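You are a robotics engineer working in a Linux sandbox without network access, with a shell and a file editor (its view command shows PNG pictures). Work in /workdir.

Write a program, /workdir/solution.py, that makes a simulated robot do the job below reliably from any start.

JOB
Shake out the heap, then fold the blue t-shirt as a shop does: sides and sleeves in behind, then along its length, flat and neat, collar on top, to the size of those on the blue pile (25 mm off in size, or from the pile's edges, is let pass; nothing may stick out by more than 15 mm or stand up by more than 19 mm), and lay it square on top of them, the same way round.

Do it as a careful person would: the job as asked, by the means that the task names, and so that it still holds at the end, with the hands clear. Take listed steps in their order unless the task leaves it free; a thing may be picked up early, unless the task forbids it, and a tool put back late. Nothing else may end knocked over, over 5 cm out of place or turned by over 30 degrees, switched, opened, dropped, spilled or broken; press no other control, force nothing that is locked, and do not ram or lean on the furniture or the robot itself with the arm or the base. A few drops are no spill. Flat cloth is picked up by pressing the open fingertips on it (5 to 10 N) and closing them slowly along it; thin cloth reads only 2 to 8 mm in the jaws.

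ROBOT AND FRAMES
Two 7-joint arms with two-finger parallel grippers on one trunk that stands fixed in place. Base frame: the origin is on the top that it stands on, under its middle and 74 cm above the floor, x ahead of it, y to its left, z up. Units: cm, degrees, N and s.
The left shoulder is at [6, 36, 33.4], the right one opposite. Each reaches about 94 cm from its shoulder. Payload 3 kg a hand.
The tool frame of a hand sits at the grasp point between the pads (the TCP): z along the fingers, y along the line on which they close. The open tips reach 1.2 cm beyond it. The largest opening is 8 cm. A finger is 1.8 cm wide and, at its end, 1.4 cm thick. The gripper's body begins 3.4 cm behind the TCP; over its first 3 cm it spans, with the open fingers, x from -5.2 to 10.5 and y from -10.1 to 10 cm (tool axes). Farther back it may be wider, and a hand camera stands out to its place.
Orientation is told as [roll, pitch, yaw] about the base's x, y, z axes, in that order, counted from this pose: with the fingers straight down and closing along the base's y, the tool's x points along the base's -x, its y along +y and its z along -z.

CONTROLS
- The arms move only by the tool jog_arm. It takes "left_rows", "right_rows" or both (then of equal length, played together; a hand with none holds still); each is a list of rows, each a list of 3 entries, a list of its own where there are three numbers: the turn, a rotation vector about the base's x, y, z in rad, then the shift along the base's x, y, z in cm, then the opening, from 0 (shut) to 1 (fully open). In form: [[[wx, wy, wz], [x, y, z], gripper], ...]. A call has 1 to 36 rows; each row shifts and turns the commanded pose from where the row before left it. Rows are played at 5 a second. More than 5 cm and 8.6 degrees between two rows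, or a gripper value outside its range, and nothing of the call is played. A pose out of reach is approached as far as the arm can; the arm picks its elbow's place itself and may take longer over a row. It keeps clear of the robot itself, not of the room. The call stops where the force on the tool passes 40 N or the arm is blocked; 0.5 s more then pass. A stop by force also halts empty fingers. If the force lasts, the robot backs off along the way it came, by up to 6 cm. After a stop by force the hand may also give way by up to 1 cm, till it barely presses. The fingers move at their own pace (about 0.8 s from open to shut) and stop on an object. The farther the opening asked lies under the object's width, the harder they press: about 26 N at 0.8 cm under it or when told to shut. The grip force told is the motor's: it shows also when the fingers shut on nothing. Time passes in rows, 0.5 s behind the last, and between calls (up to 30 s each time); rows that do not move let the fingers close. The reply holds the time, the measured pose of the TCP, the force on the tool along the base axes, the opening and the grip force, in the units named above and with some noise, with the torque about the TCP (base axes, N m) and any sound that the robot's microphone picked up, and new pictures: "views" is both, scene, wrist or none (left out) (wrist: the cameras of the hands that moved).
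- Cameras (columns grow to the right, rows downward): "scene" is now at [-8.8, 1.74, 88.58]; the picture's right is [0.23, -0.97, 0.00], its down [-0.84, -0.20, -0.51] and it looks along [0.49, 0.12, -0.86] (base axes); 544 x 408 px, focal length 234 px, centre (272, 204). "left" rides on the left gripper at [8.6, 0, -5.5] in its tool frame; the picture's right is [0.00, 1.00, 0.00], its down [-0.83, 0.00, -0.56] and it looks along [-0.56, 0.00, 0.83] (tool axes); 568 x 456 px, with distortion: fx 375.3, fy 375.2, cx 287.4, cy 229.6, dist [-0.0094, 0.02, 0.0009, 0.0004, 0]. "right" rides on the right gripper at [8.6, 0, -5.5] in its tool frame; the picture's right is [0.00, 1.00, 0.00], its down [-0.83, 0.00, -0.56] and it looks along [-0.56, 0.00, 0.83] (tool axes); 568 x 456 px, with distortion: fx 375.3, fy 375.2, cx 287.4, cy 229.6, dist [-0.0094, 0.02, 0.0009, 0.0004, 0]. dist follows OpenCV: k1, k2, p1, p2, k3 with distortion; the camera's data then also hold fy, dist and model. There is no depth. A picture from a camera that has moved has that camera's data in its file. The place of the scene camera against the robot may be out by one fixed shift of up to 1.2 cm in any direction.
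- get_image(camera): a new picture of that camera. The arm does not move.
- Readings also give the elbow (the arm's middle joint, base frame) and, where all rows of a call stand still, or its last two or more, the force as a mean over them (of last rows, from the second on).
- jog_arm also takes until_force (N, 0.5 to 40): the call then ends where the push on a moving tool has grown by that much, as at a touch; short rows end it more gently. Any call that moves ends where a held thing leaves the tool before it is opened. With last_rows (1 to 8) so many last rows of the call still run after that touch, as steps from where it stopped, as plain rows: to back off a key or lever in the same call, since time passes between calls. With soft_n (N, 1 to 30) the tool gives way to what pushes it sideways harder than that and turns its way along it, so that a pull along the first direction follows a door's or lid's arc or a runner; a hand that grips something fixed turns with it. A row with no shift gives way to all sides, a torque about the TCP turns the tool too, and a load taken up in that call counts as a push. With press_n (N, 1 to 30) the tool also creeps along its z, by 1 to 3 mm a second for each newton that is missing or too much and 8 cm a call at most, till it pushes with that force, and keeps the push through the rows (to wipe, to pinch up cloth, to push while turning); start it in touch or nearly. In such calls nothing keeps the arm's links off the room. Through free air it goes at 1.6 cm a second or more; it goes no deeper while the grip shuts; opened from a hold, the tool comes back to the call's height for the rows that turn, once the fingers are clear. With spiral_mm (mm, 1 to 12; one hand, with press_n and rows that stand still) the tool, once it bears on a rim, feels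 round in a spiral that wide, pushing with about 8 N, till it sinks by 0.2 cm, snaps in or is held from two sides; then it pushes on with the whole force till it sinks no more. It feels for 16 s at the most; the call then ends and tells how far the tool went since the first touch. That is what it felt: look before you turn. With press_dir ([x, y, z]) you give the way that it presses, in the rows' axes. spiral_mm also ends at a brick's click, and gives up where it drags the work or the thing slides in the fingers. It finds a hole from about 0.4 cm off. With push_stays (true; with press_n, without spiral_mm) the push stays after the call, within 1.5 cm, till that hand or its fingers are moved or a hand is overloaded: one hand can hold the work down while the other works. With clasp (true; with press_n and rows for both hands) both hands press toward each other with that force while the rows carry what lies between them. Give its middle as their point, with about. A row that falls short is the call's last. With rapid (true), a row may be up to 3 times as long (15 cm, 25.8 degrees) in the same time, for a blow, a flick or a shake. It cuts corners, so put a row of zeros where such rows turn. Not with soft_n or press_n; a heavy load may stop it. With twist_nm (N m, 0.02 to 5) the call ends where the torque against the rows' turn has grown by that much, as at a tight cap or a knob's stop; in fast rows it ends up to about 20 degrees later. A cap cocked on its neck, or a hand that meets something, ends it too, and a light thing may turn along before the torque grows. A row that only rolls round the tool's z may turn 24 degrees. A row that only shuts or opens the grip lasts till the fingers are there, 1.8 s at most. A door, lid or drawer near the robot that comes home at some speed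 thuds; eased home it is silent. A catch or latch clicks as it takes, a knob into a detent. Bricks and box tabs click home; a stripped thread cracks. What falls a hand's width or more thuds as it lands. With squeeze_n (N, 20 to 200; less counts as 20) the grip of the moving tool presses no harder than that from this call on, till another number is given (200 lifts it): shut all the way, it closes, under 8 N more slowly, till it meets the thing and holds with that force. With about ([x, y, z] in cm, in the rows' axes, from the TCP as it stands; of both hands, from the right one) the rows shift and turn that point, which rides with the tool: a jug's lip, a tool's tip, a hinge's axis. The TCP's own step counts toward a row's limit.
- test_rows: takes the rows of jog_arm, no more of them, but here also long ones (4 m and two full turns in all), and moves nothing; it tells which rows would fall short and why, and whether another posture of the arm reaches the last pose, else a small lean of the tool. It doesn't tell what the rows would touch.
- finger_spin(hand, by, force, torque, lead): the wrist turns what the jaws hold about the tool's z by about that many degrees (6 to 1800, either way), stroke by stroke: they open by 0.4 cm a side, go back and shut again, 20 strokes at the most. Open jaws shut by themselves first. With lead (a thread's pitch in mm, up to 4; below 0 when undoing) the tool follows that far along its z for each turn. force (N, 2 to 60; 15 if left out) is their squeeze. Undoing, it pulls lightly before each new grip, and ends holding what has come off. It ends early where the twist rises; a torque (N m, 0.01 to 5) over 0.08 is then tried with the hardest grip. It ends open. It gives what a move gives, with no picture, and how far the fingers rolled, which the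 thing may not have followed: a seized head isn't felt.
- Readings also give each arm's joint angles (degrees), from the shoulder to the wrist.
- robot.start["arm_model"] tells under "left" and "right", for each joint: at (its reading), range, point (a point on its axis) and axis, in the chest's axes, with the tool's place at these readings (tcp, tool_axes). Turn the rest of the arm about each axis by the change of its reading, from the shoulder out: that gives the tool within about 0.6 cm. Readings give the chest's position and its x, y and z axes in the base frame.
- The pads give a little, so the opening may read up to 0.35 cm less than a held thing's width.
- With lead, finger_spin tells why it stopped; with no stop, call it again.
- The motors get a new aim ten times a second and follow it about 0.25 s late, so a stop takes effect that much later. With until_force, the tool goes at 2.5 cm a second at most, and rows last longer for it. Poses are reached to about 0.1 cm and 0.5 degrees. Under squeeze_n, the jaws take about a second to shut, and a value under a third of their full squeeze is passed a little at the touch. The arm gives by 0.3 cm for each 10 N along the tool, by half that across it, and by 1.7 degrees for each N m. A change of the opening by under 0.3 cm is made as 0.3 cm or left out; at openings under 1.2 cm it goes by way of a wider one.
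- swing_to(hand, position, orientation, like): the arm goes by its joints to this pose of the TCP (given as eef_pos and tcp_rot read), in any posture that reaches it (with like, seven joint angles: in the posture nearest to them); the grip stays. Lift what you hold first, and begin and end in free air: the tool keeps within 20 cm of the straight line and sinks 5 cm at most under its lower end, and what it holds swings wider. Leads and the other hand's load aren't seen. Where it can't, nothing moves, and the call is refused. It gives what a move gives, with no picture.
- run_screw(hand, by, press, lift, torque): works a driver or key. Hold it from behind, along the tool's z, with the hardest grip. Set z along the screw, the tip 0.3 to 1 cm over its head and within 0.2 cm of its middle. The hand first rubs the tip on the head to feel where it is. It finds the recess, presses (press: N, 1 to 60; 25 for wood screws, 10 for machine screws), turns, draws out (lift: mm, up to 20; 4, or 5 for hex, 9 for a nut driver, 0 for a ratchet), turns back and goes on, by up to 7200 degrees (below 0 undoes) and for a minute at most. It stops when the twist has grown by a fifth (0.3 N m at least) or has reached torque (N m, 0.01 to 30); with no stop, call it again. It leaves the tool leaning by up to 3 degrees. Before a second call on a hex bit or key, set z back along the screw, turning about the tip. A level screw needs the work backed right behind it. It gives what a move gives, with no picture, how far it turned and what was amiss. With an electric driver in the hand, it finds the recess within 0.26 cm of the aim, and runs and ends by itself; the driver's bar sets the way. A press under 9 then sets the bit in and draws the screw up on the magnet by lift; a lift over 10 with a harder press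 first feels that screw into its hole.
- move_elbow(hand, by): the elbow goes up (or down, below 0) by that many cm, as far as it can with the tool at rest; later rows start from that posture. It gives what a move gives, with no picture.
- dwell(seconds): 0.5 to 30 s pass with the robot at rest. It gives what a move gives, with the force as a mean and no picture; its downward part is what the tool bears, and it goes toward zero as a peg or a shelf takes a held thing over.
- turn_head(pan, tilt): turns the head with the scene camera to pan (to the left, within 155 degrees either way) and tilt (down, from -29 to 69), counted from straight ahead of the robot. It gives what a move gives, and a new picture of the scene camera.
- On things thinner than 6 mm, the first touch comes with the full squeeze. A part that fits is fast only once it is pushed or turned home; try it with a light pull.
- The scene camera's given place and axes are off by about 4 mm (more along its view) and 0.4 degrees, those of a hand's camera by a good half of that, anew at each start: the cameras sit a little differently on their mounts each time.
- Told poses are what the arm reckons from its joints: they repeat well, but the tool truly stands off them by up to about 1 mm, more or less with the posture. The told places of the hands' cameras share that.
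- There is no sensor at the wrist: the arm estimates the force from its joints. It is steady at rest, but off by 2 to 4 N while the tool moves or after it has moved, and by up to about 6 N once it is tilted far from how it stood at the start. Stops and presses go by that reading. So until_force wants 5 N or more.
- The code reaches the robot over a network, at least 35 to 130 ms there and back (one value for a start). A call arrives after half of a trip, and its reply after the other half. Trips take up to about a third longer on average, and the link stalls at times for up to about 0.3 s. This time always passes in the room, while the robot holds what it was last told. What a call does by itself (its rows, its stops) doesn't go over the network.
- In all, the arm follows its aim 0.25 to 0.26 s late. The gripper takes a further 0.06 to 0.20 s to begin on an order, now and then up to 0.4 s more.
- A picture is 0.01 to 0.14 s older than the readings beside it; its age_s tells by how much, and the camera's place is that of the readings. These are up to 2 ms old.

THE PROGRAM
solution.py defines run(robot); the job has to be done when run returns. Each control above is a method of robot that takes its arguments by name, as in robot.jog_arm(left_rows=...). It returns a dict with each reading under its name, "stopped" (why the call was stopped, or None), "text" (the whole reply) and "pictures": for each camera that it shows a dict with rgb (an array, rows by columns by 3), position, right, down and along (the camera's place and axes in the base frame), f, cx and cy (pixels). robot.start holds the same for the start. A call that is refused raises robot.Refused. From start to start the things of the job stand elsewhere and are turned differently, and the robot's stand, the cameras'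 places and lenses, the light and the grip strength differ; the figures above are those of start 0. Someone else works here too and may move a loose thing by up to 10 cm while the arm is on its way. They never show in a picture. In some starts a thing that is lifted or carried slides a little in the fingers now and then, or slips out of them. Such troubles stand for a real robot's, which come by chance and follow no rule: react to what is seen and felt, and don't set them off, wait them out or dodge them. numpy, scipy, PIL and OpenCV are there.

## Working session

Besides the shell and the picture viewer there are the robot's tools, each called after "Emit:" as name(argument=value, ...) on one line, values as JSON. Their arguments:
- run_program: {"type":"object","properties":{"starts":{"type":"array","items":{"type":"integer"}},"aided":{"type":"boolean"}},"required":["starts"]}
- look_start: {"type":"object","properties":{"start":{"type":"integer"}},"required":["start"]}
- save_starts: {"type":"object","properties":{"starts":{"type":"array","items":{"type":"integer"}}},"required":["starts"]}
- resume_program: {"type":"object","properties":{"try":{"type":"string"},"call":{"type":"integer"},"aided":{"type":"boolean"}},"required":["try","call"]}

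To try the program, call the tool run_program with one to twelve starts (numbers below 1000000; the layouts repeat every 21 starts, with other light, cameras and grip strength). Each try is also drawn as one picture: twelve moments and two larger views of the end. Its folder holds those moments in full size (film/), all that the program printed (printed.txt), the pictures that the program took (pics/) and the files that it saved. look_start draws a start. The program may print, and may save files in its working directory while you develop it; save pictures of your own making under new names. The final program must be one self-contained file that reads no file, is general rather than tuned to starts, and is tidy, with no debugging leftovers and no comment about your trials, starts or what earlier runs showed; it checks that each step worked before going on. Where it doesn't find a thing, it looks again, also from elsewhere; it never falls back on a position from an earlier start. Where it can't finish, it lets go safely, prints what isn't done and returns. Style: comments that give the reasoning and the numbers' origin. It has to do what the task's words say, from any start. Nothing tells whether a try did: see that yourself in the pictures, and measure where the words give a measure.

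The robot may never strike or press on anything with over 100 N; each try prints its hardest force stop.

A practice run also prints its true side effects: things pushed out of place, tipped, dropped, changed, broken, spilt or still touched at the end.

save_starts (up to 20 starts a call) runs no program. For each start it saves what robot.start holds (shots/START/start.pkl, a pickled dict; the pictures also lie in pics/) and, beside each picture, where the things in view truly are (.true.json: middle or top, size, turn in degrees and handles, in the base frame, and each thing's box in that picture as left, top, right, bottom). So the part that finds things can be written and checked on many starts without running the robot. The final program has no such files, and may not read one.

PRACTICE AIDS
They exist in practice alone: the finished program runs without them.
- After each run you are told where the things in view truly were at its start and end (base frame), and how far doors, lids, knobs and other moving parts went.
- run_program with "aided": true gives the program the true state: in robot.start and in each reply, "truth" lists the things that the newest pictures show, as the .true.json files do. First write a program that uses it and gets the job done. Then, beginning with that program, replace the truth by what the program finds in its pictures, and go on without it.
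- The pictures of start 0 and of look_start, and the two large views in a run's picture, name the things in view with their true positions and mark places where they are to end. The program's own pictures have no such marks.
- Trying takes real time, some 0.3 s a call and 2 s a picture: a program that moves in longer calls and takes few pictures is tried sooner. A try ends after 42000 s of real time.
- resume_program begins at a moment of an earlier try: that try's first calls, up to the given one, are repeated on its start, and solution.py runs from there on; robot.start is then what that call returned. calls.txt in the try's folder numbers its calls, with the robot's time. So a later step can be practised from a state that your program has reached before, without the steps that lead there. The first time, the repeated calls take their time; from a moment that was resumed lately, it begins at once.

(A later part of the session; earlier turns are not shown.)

```bash
cd /workdir; cat src/a_robot.py src/c_pile.py
```

```text
"""Shake out a t-shirt, fold it as a shop does and lay it on the pile.

1. Shake out: the hands pass the shirt from corner to corner, shaking it each time, till they
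   hold it by one side (sleeve in the right hand, hem in the left) with the print toward the robot.
2. Sides in: it is laid face up, lifted by the line on which that side folds, and laid again in
   an S, which puts both sides and sleeves behind. That leaves a strip across the table.
3. Along its length: the strip is lifted by its middle and the hem half drawn under the collar half.
4. Onto the pile: a folded shirt keeps its shape only while two hands draw it over a surface, and
   the right hand cannot do that where the pile stands. So the pile is slid on its board to the
   shirt, the shirt is drawn up onto it, and the pile is slid back to its place.
Each step is checked in a picture; a poor result is shaken out and folded again.

Units are cm, degrees and N, in the base frame.
"""
import cv2
import numpy as np
from scipy import ndimage as ndi
from scipy.signal import find_peaks
from scipy.spatial import cKDTree
from scipy.spatial.transform import Rotation

HANDS = ('left', 'right')
SIDE = {'left': 1, 'right': -1}
OTHER = {'left': 'right', 'right': 'left'}
FAST = dict(rapid=True, step=9, turn=16)  # for empty hands: about 60 % of the longest rapid row


class Failed(Exception):
    """A step did not leave what the next one needs."""


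def both(f):
    return {h: f(h) for h in HANDS}


# ---------------------------------------------------------------- geometry

DOWN = np.diag([-1., 1., -1.])  # the tool's axes at roll, pitch and yaw 0


def unit(angle):
    return np.array([np.cos(np.radians(angle)), np.sin(np.radians(angle))])


def heading(d):
    return np.degrees(np.arctan2(d[1], d[0]))


def nearest_angle(angle, wanted, period):
    return (angle - wanted + period / 2) % period - period / 2 + wanted


def rotation(vector):
    return cv2.Rodrigues(np.asarray(vector, float))[0]


def rotation_vector(R):
    return cv2.Rodrigues(R)[0].ravel()


def tool(yaw, lean_x=0, lean_y=0):
    """Tool axes: fingers down and turned by yaw, then leant so that they point toward +x and +y."""
    return rotation(np.radians([lean_y, -lean_x, 0])) @ rotation([0, 0, np.radians(yaw)]) @ DOWN


def tool_angles(R):
    """The arguments of tool() that give R."""
    lean = unit(heading(R[:, 2])) * np.degrees(np.arccos(np.clip(-R[2, 2], -1, 1)))
    return np.r_[-heading((tool(0, *lean).T @ R)[:, 0]), lean]


def across(hand, lean_x=0, lean_in=0):
    """Fingers that close along x, across an edge stretched between the hands; camera outward."""
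    return tool(-SIDE[hand] * 90, lean_x, -SIDE[hand] * lean_in)


class Rect:
    """A rectangle on the table. u runs from its collar end to its other end, v to the left of u."""

    def __init__(self, centre, angle, length=0.0, width=0.0):
        self.centre, self.angle = np.array(centre, float), angle
        self.length, self.width = length, width
        self.u, self.v = unit(angle), unit(angle + 90)

    @staticmethod
    def around(points, angle):
        """The smallest one round the points, with u within 45 degrees of that angle."""
        axes = Rect((0, 0), nearest_angle(cv2.minAreaRect(points.astype(np.float32))[2], angle, 90))
        q = axes.local(points)
        return Rect(axes.at(*(q.min(0) + q.max(0)) / 2), axes.angle, *np.ptp(q, axis=0))

    def at(self, along, aside):
        return self.centre + self.u * along + self.v * aside

    def local(self, points):
        return (points - self.centre) @ np.c_[self.u, self.v]

    def outside(self, points):
        """How far each point lies beyond the edges (below 0: inside)."""
        return (np.abs(self.local(points)) - [self.length / 2, self.width / 2]).max(-1)

    def moved(self, centre, angle):
        return Rect(centre, angle, self.length, self.width)


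# ---------------------------------------------------------------- the arms

class Arm:
    """An arm's kinematics. The robot does not keep its elbows off the walls, so each path is
    followed on this model before it is played."""

    UPPER, FORE = 32.7, 39.3  # shoulder to elbow and elbow to wrist, as arm_model has them
    HAND, OFFSET = 21.0, 8.8  # the wrist lies this far behind the TCP and beside the tool's axis

    def __init__(self, start, hand):
        model, chest = start['arm_model'][hand], np.array(start['chest position'])
        self.side = SIDE[hand]
        self.at, self.range = np.array(model['at']), np.array(model['range'])
        self.points = np.array(model['point']) + chest
        self.axes = np.array(model['axis']) / np.linalg.norm(model['axis'], axis=1)[:, None]
        self.tcp, self.tool = np.array(model['tcp']) + chest, np.array(model['tool_axes']).T
        self.shoulder = self.points[1]

    def forward(self, q):
        """TCP, tool axes, and the joints' points and axes at these joint angles."""
        R, t, points, axes = np.eye(3), np.zeros(3), np.empty((7, 3)), np.empty((7, 3))
        for i, angle in enumerate(np.radians(q - self.at)):
            points[i], axes[i] = R @ self.points[i] + t, R @ self.axes[i]
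            turn = rotation(axes[i] * angle)
            R, t = turn @ R, turn @ (t - points[i]) + points[i]
        return R @ self.tcp + t, R @ self.tool, points, axes

    def step(self, q, p, R, swivel=0.0):
        """A damped least-squares step toward a pose, swinging the elbow by swivel on the way.
        Gives the new angles, and the joints' points and the pose's error before the step."""
        tcp, axes_now, points, axes = self.forward(q)
        error = np.r_[(p - tcp) / 100, 0.3 * rotation_vector(R @ axes_now.T)]  # 1 rad counts as 0.3 m
        r = (tcp - points) / 100
        speed = axes[:, [1, 2, 0]] * r[:, [2, 0, 1]] - axes[:, [2, 0, 1]] * r[:, [1, 2, 0]]
        J = np.vstack([speed.T, 0.3 * axes.T])
        d = J.T @ np.linalg.solve(J @ J.T + (1e-4 + error @ error / 2) * np.eye(6), error)
        if swivel:
            free = np.linalg.svd(J)[2][-1]
            elbow = np.cross(axes[:3], points[3] - points[:3]).T @ free[:3]
            sense = np.sign(elbow @ np.cross(points[4] - points[0], points[3] - points[0]))
            d += free * np.radians(swivel) * sense
        d *= min(1, 0.3 / (np.abs(d).max() + 1e-9))
        return np.clip(q + np.degrees(d), *self.range.T), points, 100 * np.linalg.norm(error)

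    @staticmethod
    def swivel(points):
        """The elbow's angle from the top of its circle round the line from shoulder to wrist."""
        line = (points[4] - points[0]) / np.linalg.norm(points[4] - points[0])
        level, elbow = np.cross([0, 0, 1], line), points[3] - points[0]
        return np.degrees(np.arctan2(elbow @ level, elbow @ np.cross(line, level)))

    def room(self, q, points, walls_only=False):
        """What is left, in cm, before the elbow or wrist meets the wall behind, the wall on the
        right or the head's post (the links' thickness is allowed for); also, scaled to match,
        before a joint's limit, a low elbow, or a twisted upper arm that stands nearly upright,
        from where the shoulder may spin round."""
        elbow = points[3]
        walls = min(elbow[0] + 11, elbow[1] + 40, points[4:, 1].min() + 46, np.hypot(*elbow[:2]) - 18)
        if walls_only:
            return walls
        joints = np.minimum(q - self.range[:, 0], self.range[:, 1] - q).min()
        return min(walls, (joints - 2) / 2, (60 - abs(self.swivel(points))) / 5, (40 + abs(q[1]) - abs(q[2])) / 5)

    def follow(self, q, poses, walls_only=False):
        """How many of the poses the arm passes with room to spare, and the least room on the way."""
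        least = 99
        needed = min(-2 if walls_only else 0, self.room(q, self.forward(q)[2], walls_only) - 0.3)
        for n, (p, R, _) in enumerate(poses):
            for _ in range(4):
                q, points, error = self.step(q, p, R)
            room = self.room(q, points, walls_only)
            if room < needed or (error > 1.5 and not walls_only):
                return n, least
            least = min(least, room)
        return len(poses), least

    def rise(self, reach):
        """The upper arm's angle over the level (rad), elbow up, with the wrist at shoulder + reach."""
        d = np.linalg.norm(reach, axis=-1)
        cosine = (self.UPPER ** 2 + d * d - self.FORE ** 2) / (2 * self.UPPER * d)
        return np.arcsin(reach[..., 2] / d) + np.arccos(np.clip(cosine, -1, 1))

    def postures(self, q):
        """Other joint angles for the same pose: elbow up, then swung ever farther to each side."""
        p, R, points, _ = self.forward(q)
        reach = points[4] - points[0]
        upright = q
        for roll in (0, 60, -60):
            # The elbow sits 14.6 degrees off the upper arm's axis.
            k = [-self.side * heading(reach), 90 - 14.6 - np.degrees(self.rise(reach)), 0, q[3], 0, 60, q[6] + roll]
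            k = np.clip(k, *self.range.T)
            for _ in range(25):
                k, _, error = self.step(k, p, R)
            if error < 0.05:
                upright = k
                break
        for steps in (0, 2, -2, 4, -4, 6, -6):
            k = upright
            for swivel in [8 * np.sign(steps)] * abs(steps) + [0] * 3:
                k = self.step(k, p, R, swivel)[0]
            yield k

    def eased(self, p, R, axis=None, roomy=False):
        """R, leant (about axis, or toward the shoulder) by the least that keeps the wrist 27 to
        67 cm from the shoulder, where the arm is neither folded up nor stretched out, and the
        elbow off the walls. Roomy: a little more, where that takes the wrist out to 31 cm."""
        level = np.r_[unit(heading(p - self.shoulder) - 90), 0]
        axis = level if axis is None else axis
        leans, z = np.radians(np.arange(-70, 71, 2.0))[:, None], R[:, 2]
        z = z * np.cos(leans) + np.cross(axis, z) * np.sin(leans) + axis * (axis @ z) * (1 - np.cos(leans))
        beside = np.cross(level, z)
        beside /= np.linalg.norm(beside, axis=1)[:, None]
        reach = p - self.HAND * z - self.OFFSET * beside - self.shoulder
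        d = np.linalg.norm(reach, axis=1)
        outward = reach[:, :2] / np.linalg.norm(reach[:, :2], axis=1)[:, None]
        elbow = self.shoulder[:2] + self.UPPER * np.cos(self.rise(reach))[:, None] * outward
        lack = np.maximum.reduce([d - 67, 27 - d, -8 - elbow[:, 0], -41 - elbow[:, 1], 0 * d])
        lack += 0.05 * roomy * np.maximum(31 - d, 0)
        return rotation(axis * leans[np.argmin(lack + 0.5 * np.abs(leans[:, 0])), 0]) @ R

    def wound(self, p, yaw):
        """That yaw, give or take full turns, as the last joint's range allows it at p. The range's
        middle is 45 degrees off the line from the shoulder."""
        return nearest_angle(yaw, heading(p - self.shoulder) - 45 * self.side, 360)


class Bot:
    """The robot, moved along waypoints (position, tool axes, opening; None keeps what is),
    and what it knows of the job."""

    def __init__(self, robot):
        self.robot, self.state = robot, robot.start
        self.arm = both(lambda h: Arm(robot.start, h))
        self.grip = both(lambda h: 1.0)
        self.pile = None  # where the pile is
        self.outline = None  # points round it, in its own axes
        self.print_place = None  # where its top shirt's print begins, in the same axes
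        self.home = None  # where it belongs, while it is away from there
        self.flaws = None  # on the last attempt: what is amiss, in place of starting over

    def call(self, name, **arguments):
        try:
            self.state = getattr(self.robot, name)(**arguments)
        except self.robot.Refused as why:
            raise Failed(f'{name} was refused: {why}')
        return self.state

    def pos(self, hand):
        return np.array(self.state[hand + '_eef_pos'], float)

    def rot(self, hand):
        return Rotation.from_euler('xyz', self.state[hand + '_tcp_rot'], degrees=True).as_matrix() @ DOWN

    def joints(self, hand):
        return np.array(self.state[hand + '_joint angles'], float)

    def holds(self, hand):
        """Cloth reads 2 mm or more in the jaws, nothing reads about 0."""
        return self.grip[hand] == 0 and self.state[hand + '_opening'] > 0.12

    def check_hold(self, hands=HANDS):
        for h in hands:
            if not self.holds(h):
                raise Failed(f'the {h} hand has no cloth')

    def require(self, ok, flaw):
        if not ok and self.flaws is None:
            raise Failed(flaw)
        if not ok:
            self.flaws.append(flaw)

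    def path(self, ways, step=4.8, turn=8.4, ease=True):
        """The waypoints cut into rows' poses, equally many for each hand. With ease, the tool
        may lean where the arm needs it."""
        poses = {h: [] for h in ways}
        now = {h: (self.pos(h), self.rot(h), self.grip[h]) for h in ways}
        for waypoints in zip(*ways.values()):
            goal, angles, swing, rows = {}, {}, {}, 1
            for h, waypoint in zip(ways, waypoints):
                arm = self.arm[h]
                p, R, grip = (old if new is None else new for new, old in zip(waypoint, now[h]))
                p = np.array(p, float)
                R = arm.eased(p, R) if ease and waypoint[1] is not None else R
                goal[h], angles[h] = (p, R, grip), tool_angles(now[h][1])
                swing[h] = tool_angles(R) - angles[h]
                swing[h][0] = nearest_angle(swing[h][0], 0, 360)
                if abs(swing[h][0]) > 90:  # a big turn goes the way round that the wrist can
                    swing[h][0] = arm.wound(p, angles[h][0] + swing[h][0]) - arm.wound(now[h][0], angles[h][0])
                rows = max(rows, np.linalg.norm(p - now[h][0]) / step, 1.04 * np.linalg.norm(swing[h]) / turn)
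            for t in np.linspace(0, 1, int(np.ceil(rows)) + 1)[1:]:
                for h in ways:
                    p, R = now[h][0] + (goal[h][0] - now[h][0]) * t, tool(*(angles[h] + swing[h] * t))
                    poses[h].append((p, self.arm[h].eased(p, R) if ease and t < 1 else R, goal[h][2]))
            now = goal
        return poses

    def posture(self, hand, poses, spare=0):
        """Give the arm the posture in which it gets farthest along the poses, and tell how many
        of them to play next. The posture is changed only well above the table."""
        arm, q = self.arm[hand], self.joints(hand)
        n, room = arm.follow(q, poses)
        high, empty = self.pos(hand)[2] > 12, self.grip[hand] > 0
        twisted = empty and (abs(q[2]) > 45 or abs(arm.swivel(arm.forward(q)[2])) > 30)
        if high and (n < len(poses) or twisted or (spare and room < spare)):
            best, score = q, n + min(room, 3) / 10 - 0.5 * twisted
            for k in arm.postures(q):
                strays = np.linalg.norm(arm.forward((q + k) / 2)[0] - self.pos(hand))
                if arm.room(k, arm.forward(k)[2]) < 0 or (strays > 4 and not empty):
< truncated lines 314-335 >
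...ts circle."""
        self.swing(hand, self.state, next(self.arm[hand].postures(self.joints(hand))))

    def prepare(self, ease=True, **ways):
        """Choose the postures now for a path on which they cannot be changed."""
        for hand, poses in self.path(ways, ease=ease).items():
            self.posture(hand, poses, spare=1.0)

    def move(self, left=None, right=None, step=4.8, turn=8.4, ease=True, views='none', touch=False,
             exact=True, **options):
        """Go along the waypoints, by at most step and turn a row. Tells whether the move was
        stopped, which is a failure unless a touch was expected."""
        ways = {h: w if isinstance(w, list) else [w] for h, w in zip(HANDS, (left, right)) if w is not None}
        poses = self.path(ways, step, turn, ease)
        goal = {h: poses[h][-1][0] for h in ways}
        longest = np.array([0.149, 4.99]) * (3 if options.get('rapid') else 1)  # a row's limits
        while True:
            n = min(36, *(self.posture(h, poses[h]) for h in ways))
            if n == 0:
                raise Failed('there is no room for the arm')
            rows = {h + '_rows': [] for h in ways}
            for h in ways:
                p, R = self.pos(h), self.rot(h)
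                for to_p, to_R, self.grip[h] in poses[h][:n]:
                    w, d = (v * min(1, most / (np.linalg.norm(v) + 1e-9))
                            for v, most in zip((rotation_vector(to_R @ R.T), to_p - p), longest))
                    rows[h + '_rows'].append([w.tolist(), d.tolist(), float(self.grip[h])])
                    p, R = p + d, rotation(w) @ R
                poses[h] = poses[h][n:]
            done = not any(poses.values())
            stopped = self.call('jog_arm', views=views if done or touch else 'none', **rows, **options)['stopped']
            if stopped and touch:
                return True
            if stopped:
                self.check_hold([h for h in ways if self.grip[h] == 0])
                raise Failed(stopped)
            if done:
                break
        if exact and any(np.linalg.norm(self.pos(h) - goal[h]) > 3 for h in ways):
            raise Failed('a hand did not get where it was sent')
        return False

    def jog(self, hands, shifts, **options):
        """The same plain rows for each of these hands, with the fingers shut."""
        self.grip.update({h: 0.0 for h in hands})
        rows = [[[0, 0, 0], [0, 0, z], 0] for z in shifts]
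        return self.call('jog_arm', **{h + '_rows': rows for h in hands}, **options)


# ---------------------------------------------------------------- the pile

def find_pile(bot):
    """The pile is the blue thing that fills its rectangle. Look closely at what the head sees,
    then along the table."""
    seen = View(bot.state['pictures']['scene'], PILE_TOP).things()
    places = sorted((MAP[thing].mean(0) for thing in seen), key=lambda p: -p[1])
    for x, y in places + [(36, y) for y in (60, 35, 10, -15)]:
        at = np.array([np.clip(x, 30, 42), y])
        view = look(bot, at, PILE_TOP)
        for thing in view.things():
            pile = Rect.around(MAP[thing], 0)
            full = thing.sum() * CELL ** 2 > 0.88 * pile.length * pile.width  # the collar's notch is 5 %
            whole = np.linalg.norm(pile.centre - at) < 14 and 22 < pile.width < pile.length < 42
            ink = pile.local(MAP[thing & view.ink])
            if full and whole and len(ink):
                if np.median(ink[:, 0]) < 0:  # the print lies in the half away from the collar
                    raise Failed('the pile lies with its collars away from the robot')
                bot.pile, bot.outline, bot.print_place = pile, outline(thing, pile), print_start(ink)
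                return
    raise Failed('the pile was not found')


def outline(thing, pile):
    """48 points round a thing's edge, in the pile's axes."""
    edge = pile.local(MAP[thing & ~ndi.binary_erosion(thing)])
    return edge[np.argsort(heading(edge.T))[np.linspace(0, len(edge) - 1, 48).astype(int)]]


def fit_outline(cloth, edge, guess):
    """The pile's pose within 12 cm and 30 degrees of the guess that lays the points of its edge
    on the cloth's outline, and the misfit from 0 to 1. The errors are capped, so cloth that
    touches the pile or a hidden stretch of edge does not draw the fit aside."""
    depth = (ndi.distance_transform_edt(cloth) - ndi.distance_transform_edt(~cloth)) * CELL
    a, b = guess.length / 2, guess.width / 2
    inner = [(x, y) for x in np.linspace(6 - a, a - 2, 4) for y in np.linspace(2 - b, b - 2, 4)]
    x, y = np.vstack([edge, inner]).T
    best = np.r_[guess.centre, guess.angle]
    for reach, cap in ((12, 3), (2, 1.5), (0.5, 0.8)):
        steps = np.linspace(-reach, reach, 13)
        poses = best + np.stack(np.meshgrid(steps, steps, 2.5 * steps), -1).reshape(-1, 3)
        cos, sin = unit(poses[:, 2:])
        places = np.array([poses[:, :1] + cos * x - sin * y, poses[:, 1:2] + sin * x + cos * y])
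        error = ndi.map_coordinates(depth, (MAP[0, 0, :, None, None] - places) / CELL, order=1, mode='nearest')
        error[:, len(edge):] = np.minimum(error[:, len(edge):], 0)
        misfit = np.minimum(np.abs(error), cap).mean(1) / cap
        best = poses[misfit.argmin()]
    return guess.moved(best[:2], best[2]), misfit.min()


def see_pile(bot, z):
    """Measure where the pile is now; look from other places if its outline does not fit."""
    fits = []
    for shift in ((0, 0), (0, 12), (0, -12)):
        fits.append(fit_outline(look(bot, bot.pile.centre + shift, z).cloth, bot.outline, bot.pile))
        bot.pile, misfit = min(fits, key=lambda fit: fit[1])
        if misfit < 0.5:
            return
    if misfit > 0.65:
        raise Failed('the pile is not where it should be')


# The pile is slid by the left hand's open fingers, flat against one face. A pose is (x, y, angle).
# A push is (face, ahead, aside, turn): face is the way it goes, counted from the pile's u.
# A board pushed at a spot beside its middle turns by spot * way / r^2, where r is how far from the
# middle it bears on the table. While that spot lies between the fingers, it follows the hand.
BEARING = 260  # r^2: between 150 for a board that bears all over and 450 for one on its corners
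SLANT = 0.2  # aside over ahead; more, and the fingers would slide along the face
END_TURN = 1.35  # degrees a cm; the shirts overhang the board's ends, and sharper turns twist them on it


def offset(x, y, angle, ahead, aside):
    cos, sin = unit(angle)
    return x + ahead * cos - aside * sin, y + ahead * sin + aside * cos


def slid(pose, push, t=1.0):
    """The pile's pose after that share of the push."""
    (x, y, angle), (face, ahead, aside, turn) = pose, push
    return (*offset(x, y, angle + face + turn * t / 2, ahead * t, aside * t), angle + turn * t)


def halves(pile, face):
    """How far from the middle the fingers meet a face, and half the face's length. They meet the
    collar end between the collar's tips, and the folded end at its bulge."""
    a, b = pile.length / 2, pile.width / 2
    return np.where(face % 180, b, np.where(face % 360, a + 0.9, a - 0.4)), np.where(face % 180, a - 0.5, b)


def possible(pile, face, ahead, aside, turn):
    """The nearest push that the pile follows. The fingers, 5.4 cm to each side, both meet the face
    till they are half way to its corner, and the push may act 3.5 cm farther out."""
    depth, width = halves(pile, face)
    aside, most = np.clip(aside, -SLANT * ahead, SLANT * ahead), (width / 2 + 3.5) * ahead
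    turn = np.clip(turn, *(np.degrees((s * most - depth * aside) / BEARING) for s in (-1, 1)))
    turn = np.where(face % 180, turn, np.clip(turn, -END_TURN * ahead, END_TURN * ahead))
    return np.array([face, ahead, aside, turn])


def fingers(pile, pose, push, t, gap=0):
    """Where the TCP is during the push, and the way it pushes. The fingertips stand 2 cm ahead of it."""
    (x, y, angle), (face, ahead, aside, turn) = slid(pose, push, t), push
    depth, width = halves(pile, face)
    spot = np.clip(-(BEARING * np.radians(turn) + depth * aside) / ahead, -width / 2, width / 2)
    return (*offset(x, y, angle + face, -depth - gap - 2, spot), angle + face)


def clear(bot, pose, push, least_y):
    """Whether the pile has room for the push, and the arm can do it."""
    pile, (foot_x, foot_y), ok = bot.pile, bot.arm['left'].shoulder[:2], True

    def room(x, y, angle):
        """The middle keeps 10 cm inside the far edge and within reach, and the edges left of least_y
        and off the left arm's foot, which is 9.5 cm in radius."""
        along, aside = offset(0, 0, -angle, foot_x - x, foot_y - y)
        foot = np.hypot(np.maximum(abs(along) - pile.length / 2, 0), np.maximum(abs(aside) - pile.width / 2, 0))
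        cos, sin = abs(unit(angle))
        right = y - sin * pile.length / 2 - cos * pile.width / 2
        return np.minimum.reduce([47 - x, x - 27, 68 - y, right - least_y, foot - 10.8])

    needed = min(0, room(*pile.centre, pile.angle) - 0.2)
    for t in np.linspace(0, 1, 6):
        x, y, way = fingers(pile, pose, push, t)
        wrist = np.hypot(*offset(x - foot_x, y - foot_y, way, -13, 0))
        outward = abs(nearest_angle(way - heading((x - foot_x, y - foot_y)), 0, 360)) < 50  # twists the forearm
        ok = ok & (27 < wrist) & (wrist < 70) & ~outward & (y > least_y + 10) & (room(*slid(pose, push, t)) > needed)
    x, y, _ = slid(pose, push)
    return ok & ((x > 33) | (y > 45))  # close before the arm's foot, the hand could not get behind it again


def miss(pose, goal):
    """How far a pose is off, in cm; 3 degrees shift the pile's corners by about 1 cm."""
    return np.sqrt((pose[0] - goal.centre[0]) ** 2 + (pose[1] - goal.centre[1]) ** 2 + (pose[2] - goal.angle) ** 2 / 9)


def next_push(bot, goal, least_y, care):
    """Try all series of up to four pushes, the last aimed at the goal and the others from a fixed
    choice, and give the first push of the best series; None where it is best to leave the pile be.
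    A push costs 1, a little more if it is long or, as the last, turns sharply. Each cm left over
    costs care, and no push is counted on to come nearer than 0.8 cm."""
    pile = bot.pile
    face, ahead, slant, bend = (a.ravel() for a in np.meshgrid(
        (0, 90, 180, 270), (2, 4, 7, 10, 13, 17, 21, 26, 32, 39), (-0.17, 0, 0.17), (-2.6, -1.3, 0, 1.3, 2.6)))
    choice = np.unique(possible(pile, face, ahead, slant * ahead, bend * ahead), axis=1)
    poses, cost, first = np.r_[pile.centre, pile.angle][:, None], np.ones(1), None
    least, best = care * miss(poses, goal)[0], None
    for number in range(1, 5):
        x, y, angle = poses
        way, middle = goal.centre[:, None] - [x, y], (angle + goal.angle) / 2
        face = 90 * np.round((heading(way) - middle) / 90)
        ahead, aside = offset(0, 0, -middle - face, *way)
        last = possible(pile, face, np.maximum(ahead, 0.3), aside, goal.angle - angle)
        left_over = np.maximum(miss(slid(poses, last), goal), 0.8)
        total = cost + (last[1] + 10 * abs(last[3]) / last[1]) / 60 + care * left_over
        total[~clear(bot, poses, last, least_y)] = np.inf
        if total.min(initial=np.inf) < least:
            least, best = total.min(), (last if first is None else first)[:, total.argmin()]
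        if number == 4 or least < number + 1 + 0.8 * care:  # no longer series can be better
            break
        i, k = np.nonzero(clear(bot, poses[:, :, None], choice[:, None], least_y))
        first = choice[:, k] if first is None else first[:, i]
        poses, cost = np.array(slid(poses[:, i], choice[:, k])), cost[i] + 1 + choice[1, k] / 60
        order = np.argsort(cost)  # of the ways to the same 1.5 cm and 4 degrees, keep the cheapest
        keep = order[np.unique(np.round(poses[:, order].T / [1.5, 1.5, 4]) @ [1e6, 1e3, 1], return_index=True)[1]]
        poses, cost, first = poses[:, keep], cost[keep], first[:, keep]
    return best


def slide_pile(bot, push):
    pile, foot = bot.pile, bot.arm['left'].shoulder[:2]
    pose = (*pile.centre, pile.angle)

    def hand(t, gap, z):
        # Leant by 38 degrees, the gripper's body stays off the shirts, and at z = 1.7 the fingertips
        # bear on the board. Higher up, the hand stands out from the shoulder so as not to fold the arm.
        *p, way = fingers(pile, pose, push, t, gap)
        wrist = p - 13 * unit(way) - foot
        out = max(0, 23 + 0.7 * z - np.linalg.norm(wrist))
        return np.r_[p + out * unit(heading(p - foot)), z], tool(way - 182, *38 * unit(way)), 1

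    slide = [hand(t, 0, 1.7) for t in np.linspace(0, 1, 9)]
    away = [hand(1, 2.5, 2), hand(1, 3.5, 10), hand(1, 3.5, 17)]
    bot.move(left=hand(0, 4, 17), ease=False, **FAST)
    bot.prepare(ease=False, left=[hand(0, 3.5, 1.7)] + slide + away)
    for gap in (3.5, 7):  # a corner of the board may stand out from under the shirts
        bot.move(left=hand(0, gap, 8), ease=False)
        if not bot.move(left=hand(0, gap, 1.7), ease=False, step=1, touch=True, until_force=10):
            break
    else:
        raise Failed('something lies where the fingers should go down')
    for t, part in ((0.5, slide), (1, away)):  # half way is the best guess if the push is cut short
        *centre, angle = slid(pose, push, t)
        bot.pile = pile.moved(centre, angle)
        bot.move(left=part, ease=False, step=1.5 if part is slide else 4.8)


def steer(bot, goal, least_y, z, care):
    """Push and look till another push is not worth while. Gives how far the pile is off then.
    Each push shifts the shirts a little on their board, so the later ones must gain more."""
    mishaps = 0
    for pushes in range(10):
        push = next_push(bot, goal, least_y, care if pushes < 6 else min(care, 1))
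        if push is None or mishaps > 2:
            break
        try:
            slide_pile(bot, push)
        except Failed as why:
            print('A push went wrong:', why)
            withdraw(bot)
            mishaps += 1
        see_pile(bot, z)
    return miss((*bot.pile.centre, bot.pile.angle), goal)


def fetch_pile(bot, fold):
    """Bring the pile in line with the folded shirt, collar end toward it; the shirt follows the
    hands, so a few cm do not matter. The gap of 8 cm leaves room for the hands, and for the shirt's
    lower half to straighten before it meets the pile. Much nearer than x = 40, the right arm
    would meet the left one over the pile."""
    see_pile(bot, PILE_TOP)
    bot.home = bot.pile
    x, y = fold.centre
    goal = bot.pile.moved((np.clip(x, 42, 44), y + 8 + bot.pile.length / 2), 90)
    if steer(bot, goal, y + 3, PILE_TOP, care=0.7) > 6:
        raise Failed('the pile could not be brought to the shirt')


def return_pile(bot, z):
    if steer(bot, bot.home, -12, z, care=2) > 3.5:  # the board may be 1.5 cm farther off than the shirts
        raise Failed('the pile is not back in its place')
    bot.home = None
```

```bash
cd /workdir; cat src/b_see.py; sed -n 1,260p src/d_cloth.py
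```

```text
# ---------------------------------------------------------------- seeing

CELL = 0.25  # of the map into which pictures are laid; about two pixels of a hand's camera
MAP = np.stack(np.meshgrid(np.arange(70, -10, -CELL), np.arange(100, -55, -CELL), indexing='ij'), -1)
PILE_TOP = 4.7  # a board of 0.8 and two folded shirts of about 2
STACK_TOP = 6.5  # where the outline is widest once the third shirt lies on them
ASIDE = ([50, -38, 26], across('right', -10), 1)  # the right hand, out of the left camera's view


def seen_at(picture, mask, points):
    """The picture's mask at the places where these points show in it."""
    d = points - np.asarray(picture['position'])
    depth = np.maximum(d @ picture['along'], 1e-3)
    x, y = d @ picture['right'] / depth, d @ picture['down'] / depth
    if 'dist' in picture:
        k1, k2, p1, p2, k3 = picture['dist']
        r2 = np.minimum(x * x + y * y, 2.0)
        gain = 1 + k1 * r2 + k2 * r2 ** 2 + k3 * r2 ** 3
        x, y = (x * gain + 2 * p1 * x * y + p2 * (r2 + 2 * x * x),
                y * gain + p1 * (r2 + 2 * y * y) + 2 * p2 * x * y)
    column = picture['cx'] + picture['f'] * x
    row = picture['cy'] + picture.get('fy', picture['f']) * y
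    return cv2.remap(*(a.astype(np.float32) for a in (mask, column, row)), cv2.INTER_LINEAR) > 0.5


def cloth_and_ink(picture, points):
    """Which points show blue cloth, and which of them show its print. Blueness is a ratio of
    colours, which shade does not change, taken against the picture's least blue parts, which
    takes out the camera's colour cast; the cloth lies about 0.6 above them."""
    log = np.log(cv2.GaussianBlur(picture['rgb'].astype(np.float32), (0, 0), 0.8) + 8)
    blueness = log[..., 2] - (log[..., 0] + log[..., 1]) / 2
    blue = blueness > np.median(blueness[blueness < np.percentile(blueness, 5) + 0.35]) + 0.3
    cloth = seen_at(picture, ndi.binary_fill_holes(ndi.binary_closing(blue, iterations=2) | blue), points)
    return cloth, ndi.binary_erosion(cloth, iterations=4) & ~seen_at(picture, blue, points)


def pieces(mask, least):
    """The mask's connected parts of more than so many cells, largest first."""
    labels, count = ndi.label(mask)
    sizes = np.bincount(labels.ravel(), minlength=count + 1)
    return [labels == k for k in 1 + np.argsort(-sizes[1:]) if sizes[k] > least]


class View:
    """A picture laid onto the level plane at height z, as seen from above."""

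    def __init__(self, picture, z):
        self.camera, self.z = np.asarray(picture['position']), z
        self.cloth, self.ink = cloth_and_ink(picture, np.dstack([MAP, np.full(MAP.shape[:2], z)]))

    def things(self, pile=None):
        """The blue things of over 30 square cm, apart from what the pile covers."""
        cloth = self.cloth
        for z in (0, PILE_TOP) if pile else ():
            scale = (self.camera[2] - z) / (self.camera[2] - self.z)
            cloth = cloth & (pile.outside(self.camera[:2] + (MAP - self.camera[:2]) * scale) > 2)
        return pieces(ndi.binary_opening(cloth, iterations=2), 30 / CELL ** 2)

    def shirt(self, pile):
        """The loose shirt's points, and those of each line of its print (the lines run along x)."""
        things = self.things(pile)
        if not things:
            raise Failed('the shirt is not in view')
        ink = self.ink & things[0]
        lines = [MAP[line & ink] for line in pieces(ndi.binary_dilation(ink, np.ones((7, 1))), 40)]
        return MAP[things[0]], [line for line in lines if len(line) > 15]


def look(bot, at, z):
    """Look straight down on a place with the left hand's camera, which is set 34 degrees off the
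    fingers. They hide the far side, so the hand stands a little beyond the place."""
    bot.move(left=([at[0] + 9, at[1], 45], tool(0, -34), 1), right=ASIDE, views='wrist', exact=False, **FAST)
    return View(bot.state['pictures']['left'], z)


def survey(bot, z):
    """Look down from high enough to see all 68 cm of the shirt lying across the table."""
    bot.move(left=[([48, 20, 30], across('left', -10), 1), ([43, 0, 51], tool(-3, -28, -7), 1)],
             right=[([50, -33, 22], *ASIDE[1:]), ASIDE], views='wrist', **FAST)
    return View(bot.state['pictures']['left'], z)


def corner(points, toward, among=True):
    """Where to pinch the corner, among these points, that reaches farthest that way, and the way it
    points. A blunt end is a shoulder or a fold, so a right angle, which fills a quarter of a circle
    less than an edge does, counts as 10 cm farther. 3 cm in from the tip leaves room for the cloth
    to slide a little in the fingers."""
    if not np.any(among):
        raise Failed('no corner of the shirt lies within reach')
    filled = cKDTree(points).query_ball_point(points, 5, return_length=True) * CELL ** 2 / (np.pi * 5 ** 2)
    tip = points[np.argmax(np.where(among, points @ unit(heading(toward)) - 40 * filled, -np.inf))]
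    way = heading(tip - points[np.linalg.norm(points - tip, axis=1) < 6.5].mean(0))
    return tip - 3 * unit(way), way


def extent(points, axis, value):
    """The least and the greatest other coordinate of the points that have this one."""
    line = points[np.abs(points[:, axis] - value) < 0.6, 1 - axis]
    if not len(line):
        raise Failed('the shirt does not lie as it should')
    return np.array([line.min(), line.max()])


def print_start(ink):
    """The middle of the print's upper edge, in the axes that its points are given in."""
    return np.array([np.percentile(ink[:, 0], 1), np.mean(np.percentile(ink[:, 1], [1, 99]))])


def hanging_outline(bot):
    """From the scene picture, at each hundredth of the way from the left hand to the right: how
    far below the hands the cloth ends. Also the share of it that shows print."""
    left, right = bot.pos('left'), bot.pos('right')
    drop = np.arange(0, 80, 0.5)[:, None]
    points = left + (right - left) * np.linspace(0, 1, 101)[None, :, None] - drop[..., None] * [0, 0, 1]
    cloth, ink = cloth_and_ink(bot.state['pictures']['scene'], points)
    parts = pieces(cloth & (points[..., 2] > -3), 100)
    if not parts:
        raise Failed('nothing is seen hanging from the hands')
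    cloth = parts[0]
    return np.where(cloth, drop, 0).max(0), ink[cloth].mean()


# ---------------------------------------------------------------- handling cloth

def pinch(bot, targets, opening, roomy=False):
    """Press the open fingertips on the cloth and close them; targets is {hand: (TCP, tool axes)}.
    The tips reach 1.2 cm past the TCP and the arm gives 0.3 cm for 10 N, so a TCP at 1.2 to 1.6,
    by the cloth's thickness, presses with 5 to 10 N."""
    poses = {}
    for h, (p, R) in targets.items():
        # Lean only about the closing line, so that both fingers touch, and keep their edges' height.
        R = bot.arm[h].eased(np.add(p, [0, 0, 3]), R, axis=R[:, 1], roomy=roomy)
        poses[h] = np.add(p, [0, 0, 1.2 * (-R[2, 2] - 1) + 0.9 * abs(R[2, 0])]), R
    bot.move(**{h: (p + [0, 0, 7], R, opening) for h, (p, R) in poses.items()}, **FAST)
    # Slowly over the last 2 cm, or the touch is a blow; then shut by 1 cm a row, sinking a trace.
    steps = [(z, opening) for z in (2, 1.2, 0.7, 0.35, 0.1, 0, 0)]
    steps += [(-0.01 * k, g) for k, g in enumerate(np.arange(opening - 0.12, 0.15, -0.12), 1)]
    steps.append((steps[-1][0], 0))
    ways = {h: [(p + [0, 0, z], R, g) for z, g in steps] for h, (p, R) in poses.items()}
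    if bot.move(**ways, ease=False, touch=True):
        bot.jog(poses, [0.1, 0])  # too much cloth under the tips: ease off, and shut


def pinch_corner(bot, hand, p, R):
    pinch(bot, {hand: (p, R)}, 1.0, roomy=True)
    bot.check_hold([hand])


def pinch_through(bot, targets, opening, least, inward):
    """Pinch with both hands. A hand that reads less than it should has caught only the upper
    layers: it tries again with a wider bite, shifted by inward. Gives how often each did."""
    shifts = both(lambda h: 0)
    for _ in range(3):
        pinch(bot, targets, opening)
        bot.jog(targets, [0.8, 0, 0, 0])  # the reading settles only once the tips are off the table
        targets = {h: (np.add(p, inward[h]), R) for h, (p, R) in targets.items()
                   if bot.state[h + '_opening'] < least[h]}
        if not targets or max(shifts.values()) == 2:
            break
        bot.move(**{h: [(None, None, opening), (None, None, opening)] for h in targets})
        shifts.update({h: shifts[h] + 1 for h in targets})
        opening = min(opening + 0.22, 1)
    bot.check_hold()
    return shifts


def shake(bot, hands, views='none'):
    bot.jog(hands, [-11, 0, 11, 0] * 2, rapid=True, views=views)
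    bot.check_hold(hands)


def widen(bot, span, **options):
    """Draw the hands apart along y to that span, or till the cloth is taut; gives the span reached.
    8 N is twice the error of the force reading, and stretches the knit by about 4 cm."""
    more = (span - bot.pos('left')[1] + bot.pos('right')[1]) / 2
    bot.move(**both(lambda h: (bot.pos(h) + [0, SIDE[h] * more, 0], None, 0)),
             step=0.5, ease=False, touch=True, until_force=8, **options)
    bot.check_hold()
    return bot.pos('left')[1] - bot.pos('right')[1]


def release(bot, opening, *shifts):
    """Open no wider than needed and leave by these shifts, so as not to disturb the cloth."""
    at = both(bot.pos)
    bot.move(**both(lambda h: [(None, None, opening)] + [(at[h] + s, None, opening) for s in shifts]), ease=False)


def withdraw(bot):
    """After a failure: set down what is held, and take the arms up to where they began."""
    start, at = bot.robot.start, both(bot.pos)
    back = max(0, np.mean([at[h][0] for h in HANDS]) - 40)  # so that nothing falls over the far edge
    down = {h: ([at[h][0] - back, at[h][1], min(at[h][2], 20)], bot.rot(h), 0) for h in HANDS if bot.holds(h)}
    for step in (lambda h: down.get(h, (None, None, None)),
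                 lambda h: (None, None, 1),
                 lambda h: ([*bot.pos(h)[:2], max(bot.pos(h)[2], 22)], bot.rot(h), 1)):
        try:
            bot.move(**both(step), touch=True)
        except Failed:
            continue
    waiting = [h for h in HANDS if not bot.swing(h, start, start[h + '_joint angles'])]
    for h in waiting:  # the other arm may have been in its way
        bot.swing(h, start, start[h + '_joint angles'])


# ---------------------------------------------------------------- shaking out

SIDE_SPAN = 54.6  # hem corner to sleeve corner along one side, just taut, with the lead below
LONG_SPAN = 74.0  # draws the diagonal taut, which is the longest way across the shirt
LEAD = 10.0  # the sleeve's corner stands out this far past the side seam, so it is held higher
TIME_UP = 1700  # s, about four times what the whole job takes; no new grip is sought after that


def pick_up(bot):
    """Take the loose shirt by the tip that lies farthest from its middle. Gives the hand."""
    for elsewhere in (None, (39, 35), (30, -15)):
        things = (look(bot, elsewhere, 1.0) if elsewhere else survey(bot, 1.0)).things(bot.pile)
        if things and things[0].sum() * CELL ** 2 > 250:  # even a tight heap covers more
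            break
    else:
        raise Failed('the shirt was not found')
    points = MAP[things[0]]
    outward = points - points.mean(0)
    in_reach = (points[:, 0] > 18) & (points[:, 0] < 56) & (np.abs(points[:, 1] + 2) < 38)
    spot, way = corner(points, outward[np.argmax(np.linalg.norm(outward, axis=1) * in_reach)], in_reach)
    hand = 'right' if spot[1] < 23 else 'left'
    R = tool(nearest_angle(way + 90, -45 * SIDE[hand], 180))
    parked = {'left': ([47, 42, 40], across('left'), 1), 'right': ASIDE}
    bot.move(**{**parked, hand: ([40, 12 * SIDE[hand], 28], R, 1)}, **FAST)
    bot.move(**{hand: ([*spot, 20], R, 1)}, **FAST)
    pinch_corner(bot, hand, [*spot, 1.45], R)
    return hand


def take_lowest(bot, hand):
    """Shake the shirt from one hand and trail it over the table. The tip that hung lowest is a
    corner, and the other hand takes it."""
    s, other = SIDE[hand], OTHER[hand]
    p, q = bot.pos(hand), bot.pos(other)
    middle = 0 if hand == 'right' else -10  # keeps the shirt off the pile
    aside = [47, -33 * s, 36], across(other), 1
    bot.move(**{hand: [([max(p[0], 36), 0.7 * p[1], max(p[2], 35)], None, 0),
                       ([46, middle - 10 * s, 80], across(hand, 10, 65), 0)],
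                other: [([q[0], -s * max(-s * q[1], 20), max(q[2], 15)], None, 1), aside]}, **FAST)
    shake(bot, [hand])
    for z in (40, 12):  # from a corner the shirt hangs 75 cm, from its middle only 35
        if z < 40:
            bot.move(**{hand: ([46, middle - 5 * s, z + 40], None, 0), other: aside})
        bot.move(**{hand: ([46, middle + 38 * s, z], across(hand, -10, 10), 0),
                    other: ([46, middle - 18 * s, 30], across(other, 0, -10), 1)}, views='wrist')
        bot.check_hold([hand])
        view = View(bot.state['pictures'][other], 0.5)
        if any((s * (bot.pos(hand)[1] - MAP[thing][:, 1])).max() > 25 for thing in view.things(bot.pile)[:1]):
            break  # enough of it lies on the table to tell the tip
    spot, way = corner(view.shirt(bot.pile)[0], [-0.1, -s])
    pinch_corner(bot, other, [*spot, 1.3], tool(nearest_angle(way, 90 * s, 180)))


def hold_up(bot):
    """Stretch the shirt between the hands, shake it, and tell from its outline how it is held.
    Gives that, how far below the hands the corner hangs that is to be taken next, and its y where
    the hold alone does not tell which corner it is."""
    def hands(span, lead=0, middle=0):
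        return both(lambda h: ([47, middle + SIDE[h] * span / 2, 60 + lead * (h == 'right')], across(h, -12, 20), 0))

    apart = np.linalg.norm(bot.pos('left') - bot.pos('right'))
    bot.move(**hands(np.clip(apart - 1, 26, 50)), rapid=True, step=7, turn=14)
    span = widen(bot, LONG_SPAN)
    long = span > 62  # a side is taut at 61 or less, a diagonal at 67 or more
    bot.move(**(hands(span - 3) if long else hands(min(span - 2, SIDE_SPAN), LEAD, -3)))
    shake(bot, HANDS, views='scene')
    depth, ink = hanging_outline(bot)
    lowest = depth.max()

    def at(percent, within=4):
        return np.median(depth[percent - within:percent + within + 1])

    # Between the sleeves hangs the hem, level, over two thirds of the span.
    if span > 57 and lowest > 40 and (depth > 0.85 * lowest).sum() > max(50, 0.87 * (depth > 0.6 * lowest).sum()):
        return 'sleeves', at(50), None
    # Under a diagonal hangs the free sleeve, whose end makes a step of 20 cm on the hem's side.
    steps = depth[6:] - depth[:-6]
    left, right = steps[20:40].max(), -steps[55:75].min()
    if long and lowest > 32 and max(left, right) > 15:
        return 'diagonal' if left > right else 'mirrored', lowest, None
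    # Under a side hangs the body's width of 48, then the other sleeve, then the shoulders.
    side = not long and 39 < at(37, 12) < 51 and lowest > 55 and depth.argmax() > 55 and at(90) > 40
    front = ink > 0.008  # the print is 3 to 6 % of the front
    if side and (span > 47 or not front):  # a shorter side has its sleeve wound up
        return 'side, front' if front else 'side, back', at(30, 10), None
    # Held by a hem corner and somewhere near the collar, a sleeve hangs just right of the middle.
    # It has to hang 25 cm to be laid on the table.
    tips = find_peaks(depth, height=max(25, 0.65 * lowest), prominence=2)[0]
    if long and len(tips):
        tip = min(tips, key=lambda percent: abs(percent - 58))
        return 'askew', depth[tip], np.interp(tip, (0, 100), [bot.pos(h)[1] for h in HANDS])
    return 'other', None, None


def change_corner(bot, hand, toward, depth, at_y):
    """Trail the shirt's lower edge onto the table, so that it points toward the robot or away from
    it. While the other hand keeps the shirt up, this one lets go and takes the corner that reaches
    farthest that way."""
    s, y = SIDE[hand], both(lambda h: bot.pos(h)[1] - SIDE[h])
    if toward[0] < 0:
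        x = 25 if hand == 'right' else 29  # the lowest point touches down here, still within reach
        stations = [(x, depth + 4, -42), (x + 3, depth - 3, -42), (50, max(depth + x - 49, 6), -15)]
        eye, yaw = ([36, 6 * s + 11 * toward[1], 32], tool(-80 * s, -20, 14 * s), 1), -45 * s
    else:
        x = np.interp(depth, (25, 39), (33.5, 28))  # a short tip must not be dragged out of view
        stations = [(47, depth + 4, -12), (44, depth - 3, -15), (x, max(depth - 19, 10), -42)]
        eye, yaw = ([49, 10 + 10 * s, 32], tool(-80 * s, 0, 14 * s), 1), -120 * s
    bot.move(**both(lambda h: [([x, y[h], z], across(h, lean, 10), 0) for x, z, lean in stations]))
    bot.check_hold([OTHER[hand]])
    bot.move(**{hand: [(None, None, 1), (bot.pos(hand) + [0, 0, 8], None, 1), eye]}, views='wrist', **FAST)
    points = View(bot.state['pictures'][hand], 0.5).shirt(bot.pile)[0]
    among = s * (points[:, 1] - y[OTHER[hand]]) > 12  # what rises to the other hand is no corner
    if at_y is not None:
        among &= np.abs(points[:, 1] - at_y) < 8
    spot, way = corner(points, toward, among)
    pinch_corner(bot, hand, [*spot, 1.3], tool(nearest_angle(way, yaw, 90)))


# For each hold: the hand that changes, and the direction that singles out its next corner. The way
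# leads from either diagonal to both sleeves, on to the last diagonal, and on to a side. A hem corner
# that was pinched on its back would later be laid down folded over. Only under the sleeves or a side
# is it known which face of it comes to lie on top, so the left hand takes its last grip from there.
# Under a diagonal the sleeve hangs behind the hem, and so is trailed away from the robot.
NEXT = {'mirrored': ('right', (-1, -0.6)), 'diagonal': ('left', (1, 0.35)), 'sleeves': ('left', (-1, 1)),
        'last diagonal': ('right', (1, 0.35)), 'side, back': ('left', (1, 1)), 'askew': ('right', (1, 0))}


def trusted(hold, source):
    """What a hold counts as, given the holds from which the hands took their corners. Only hanging
    from both sleeves opens all creases, so a side counts only at the end of the way from there."""
    opened = source.get('left') in ('sleeves', 'side, back')
    if hold == 'diagonal' and opened:
        return 'last diagonal'
    if hold.startswith('side') and not (opened and source.get('right') == 'last diagonal'):
        return 'other'
    if hold == 'askew' and ('left' not in source or source.get('right', 'one hand') != 'one hand'):
        return 'other'  # the right hand's grip is the surer one
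    return hold


def shake_out(bot):
    """Work from whatever the hands hold to the side hold with the print toward the robot."""
    took, mishaps = [], 0  # the hands in the order in which they took hold
    source = {}  # for each hand that has a corner, the hold from which it took it
    if all(bot.holds(h) for h in HANDS):  # a grip left from a failed fold is not at a corner
        bot.move(left=(None, None, 1))
    while mishaps < 6 and bot.state['time'] < TIME_UP:
        try:
            holding = [h for h in HANDS if bot.holds(h)]
            source = {h: source[h] for h in holding if h in source}
            if not holding:
                took.append(pick_up(bot))
            elif len(holding) == 1:
                took.append(OTHER[holding[0]])
                take_lowest(bot, holding[0])
                source[took[-1]] = 'one hand'
            else:
                hold, depth, at_y = hold_up(bot)
                hold = trusted(hold, source)
                print('Shaken in the hold:', hold)
                if hold == 'side, front':
                    return
                hand, toward = NEXT.get(hold, (None, None))
                if hand is None or took[-3:] == [hand] * 3:  # one grip is poor: renew them, the older first
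                    bot.move(**{OTHER[took[-1]]: (None, None, 1)})
                    continue
                took.append(hand)
                change_corner(bot, hand, toward, depth, at_y)
                source[hand] = hold
            mishaps = 0
        except Failed as why:
            print('Taking hold again:', why)
            mishaps += 1
            if mishaps > 1:
                withdraw(bot)
    raise Failed('the shirt could not be shaken out')
```

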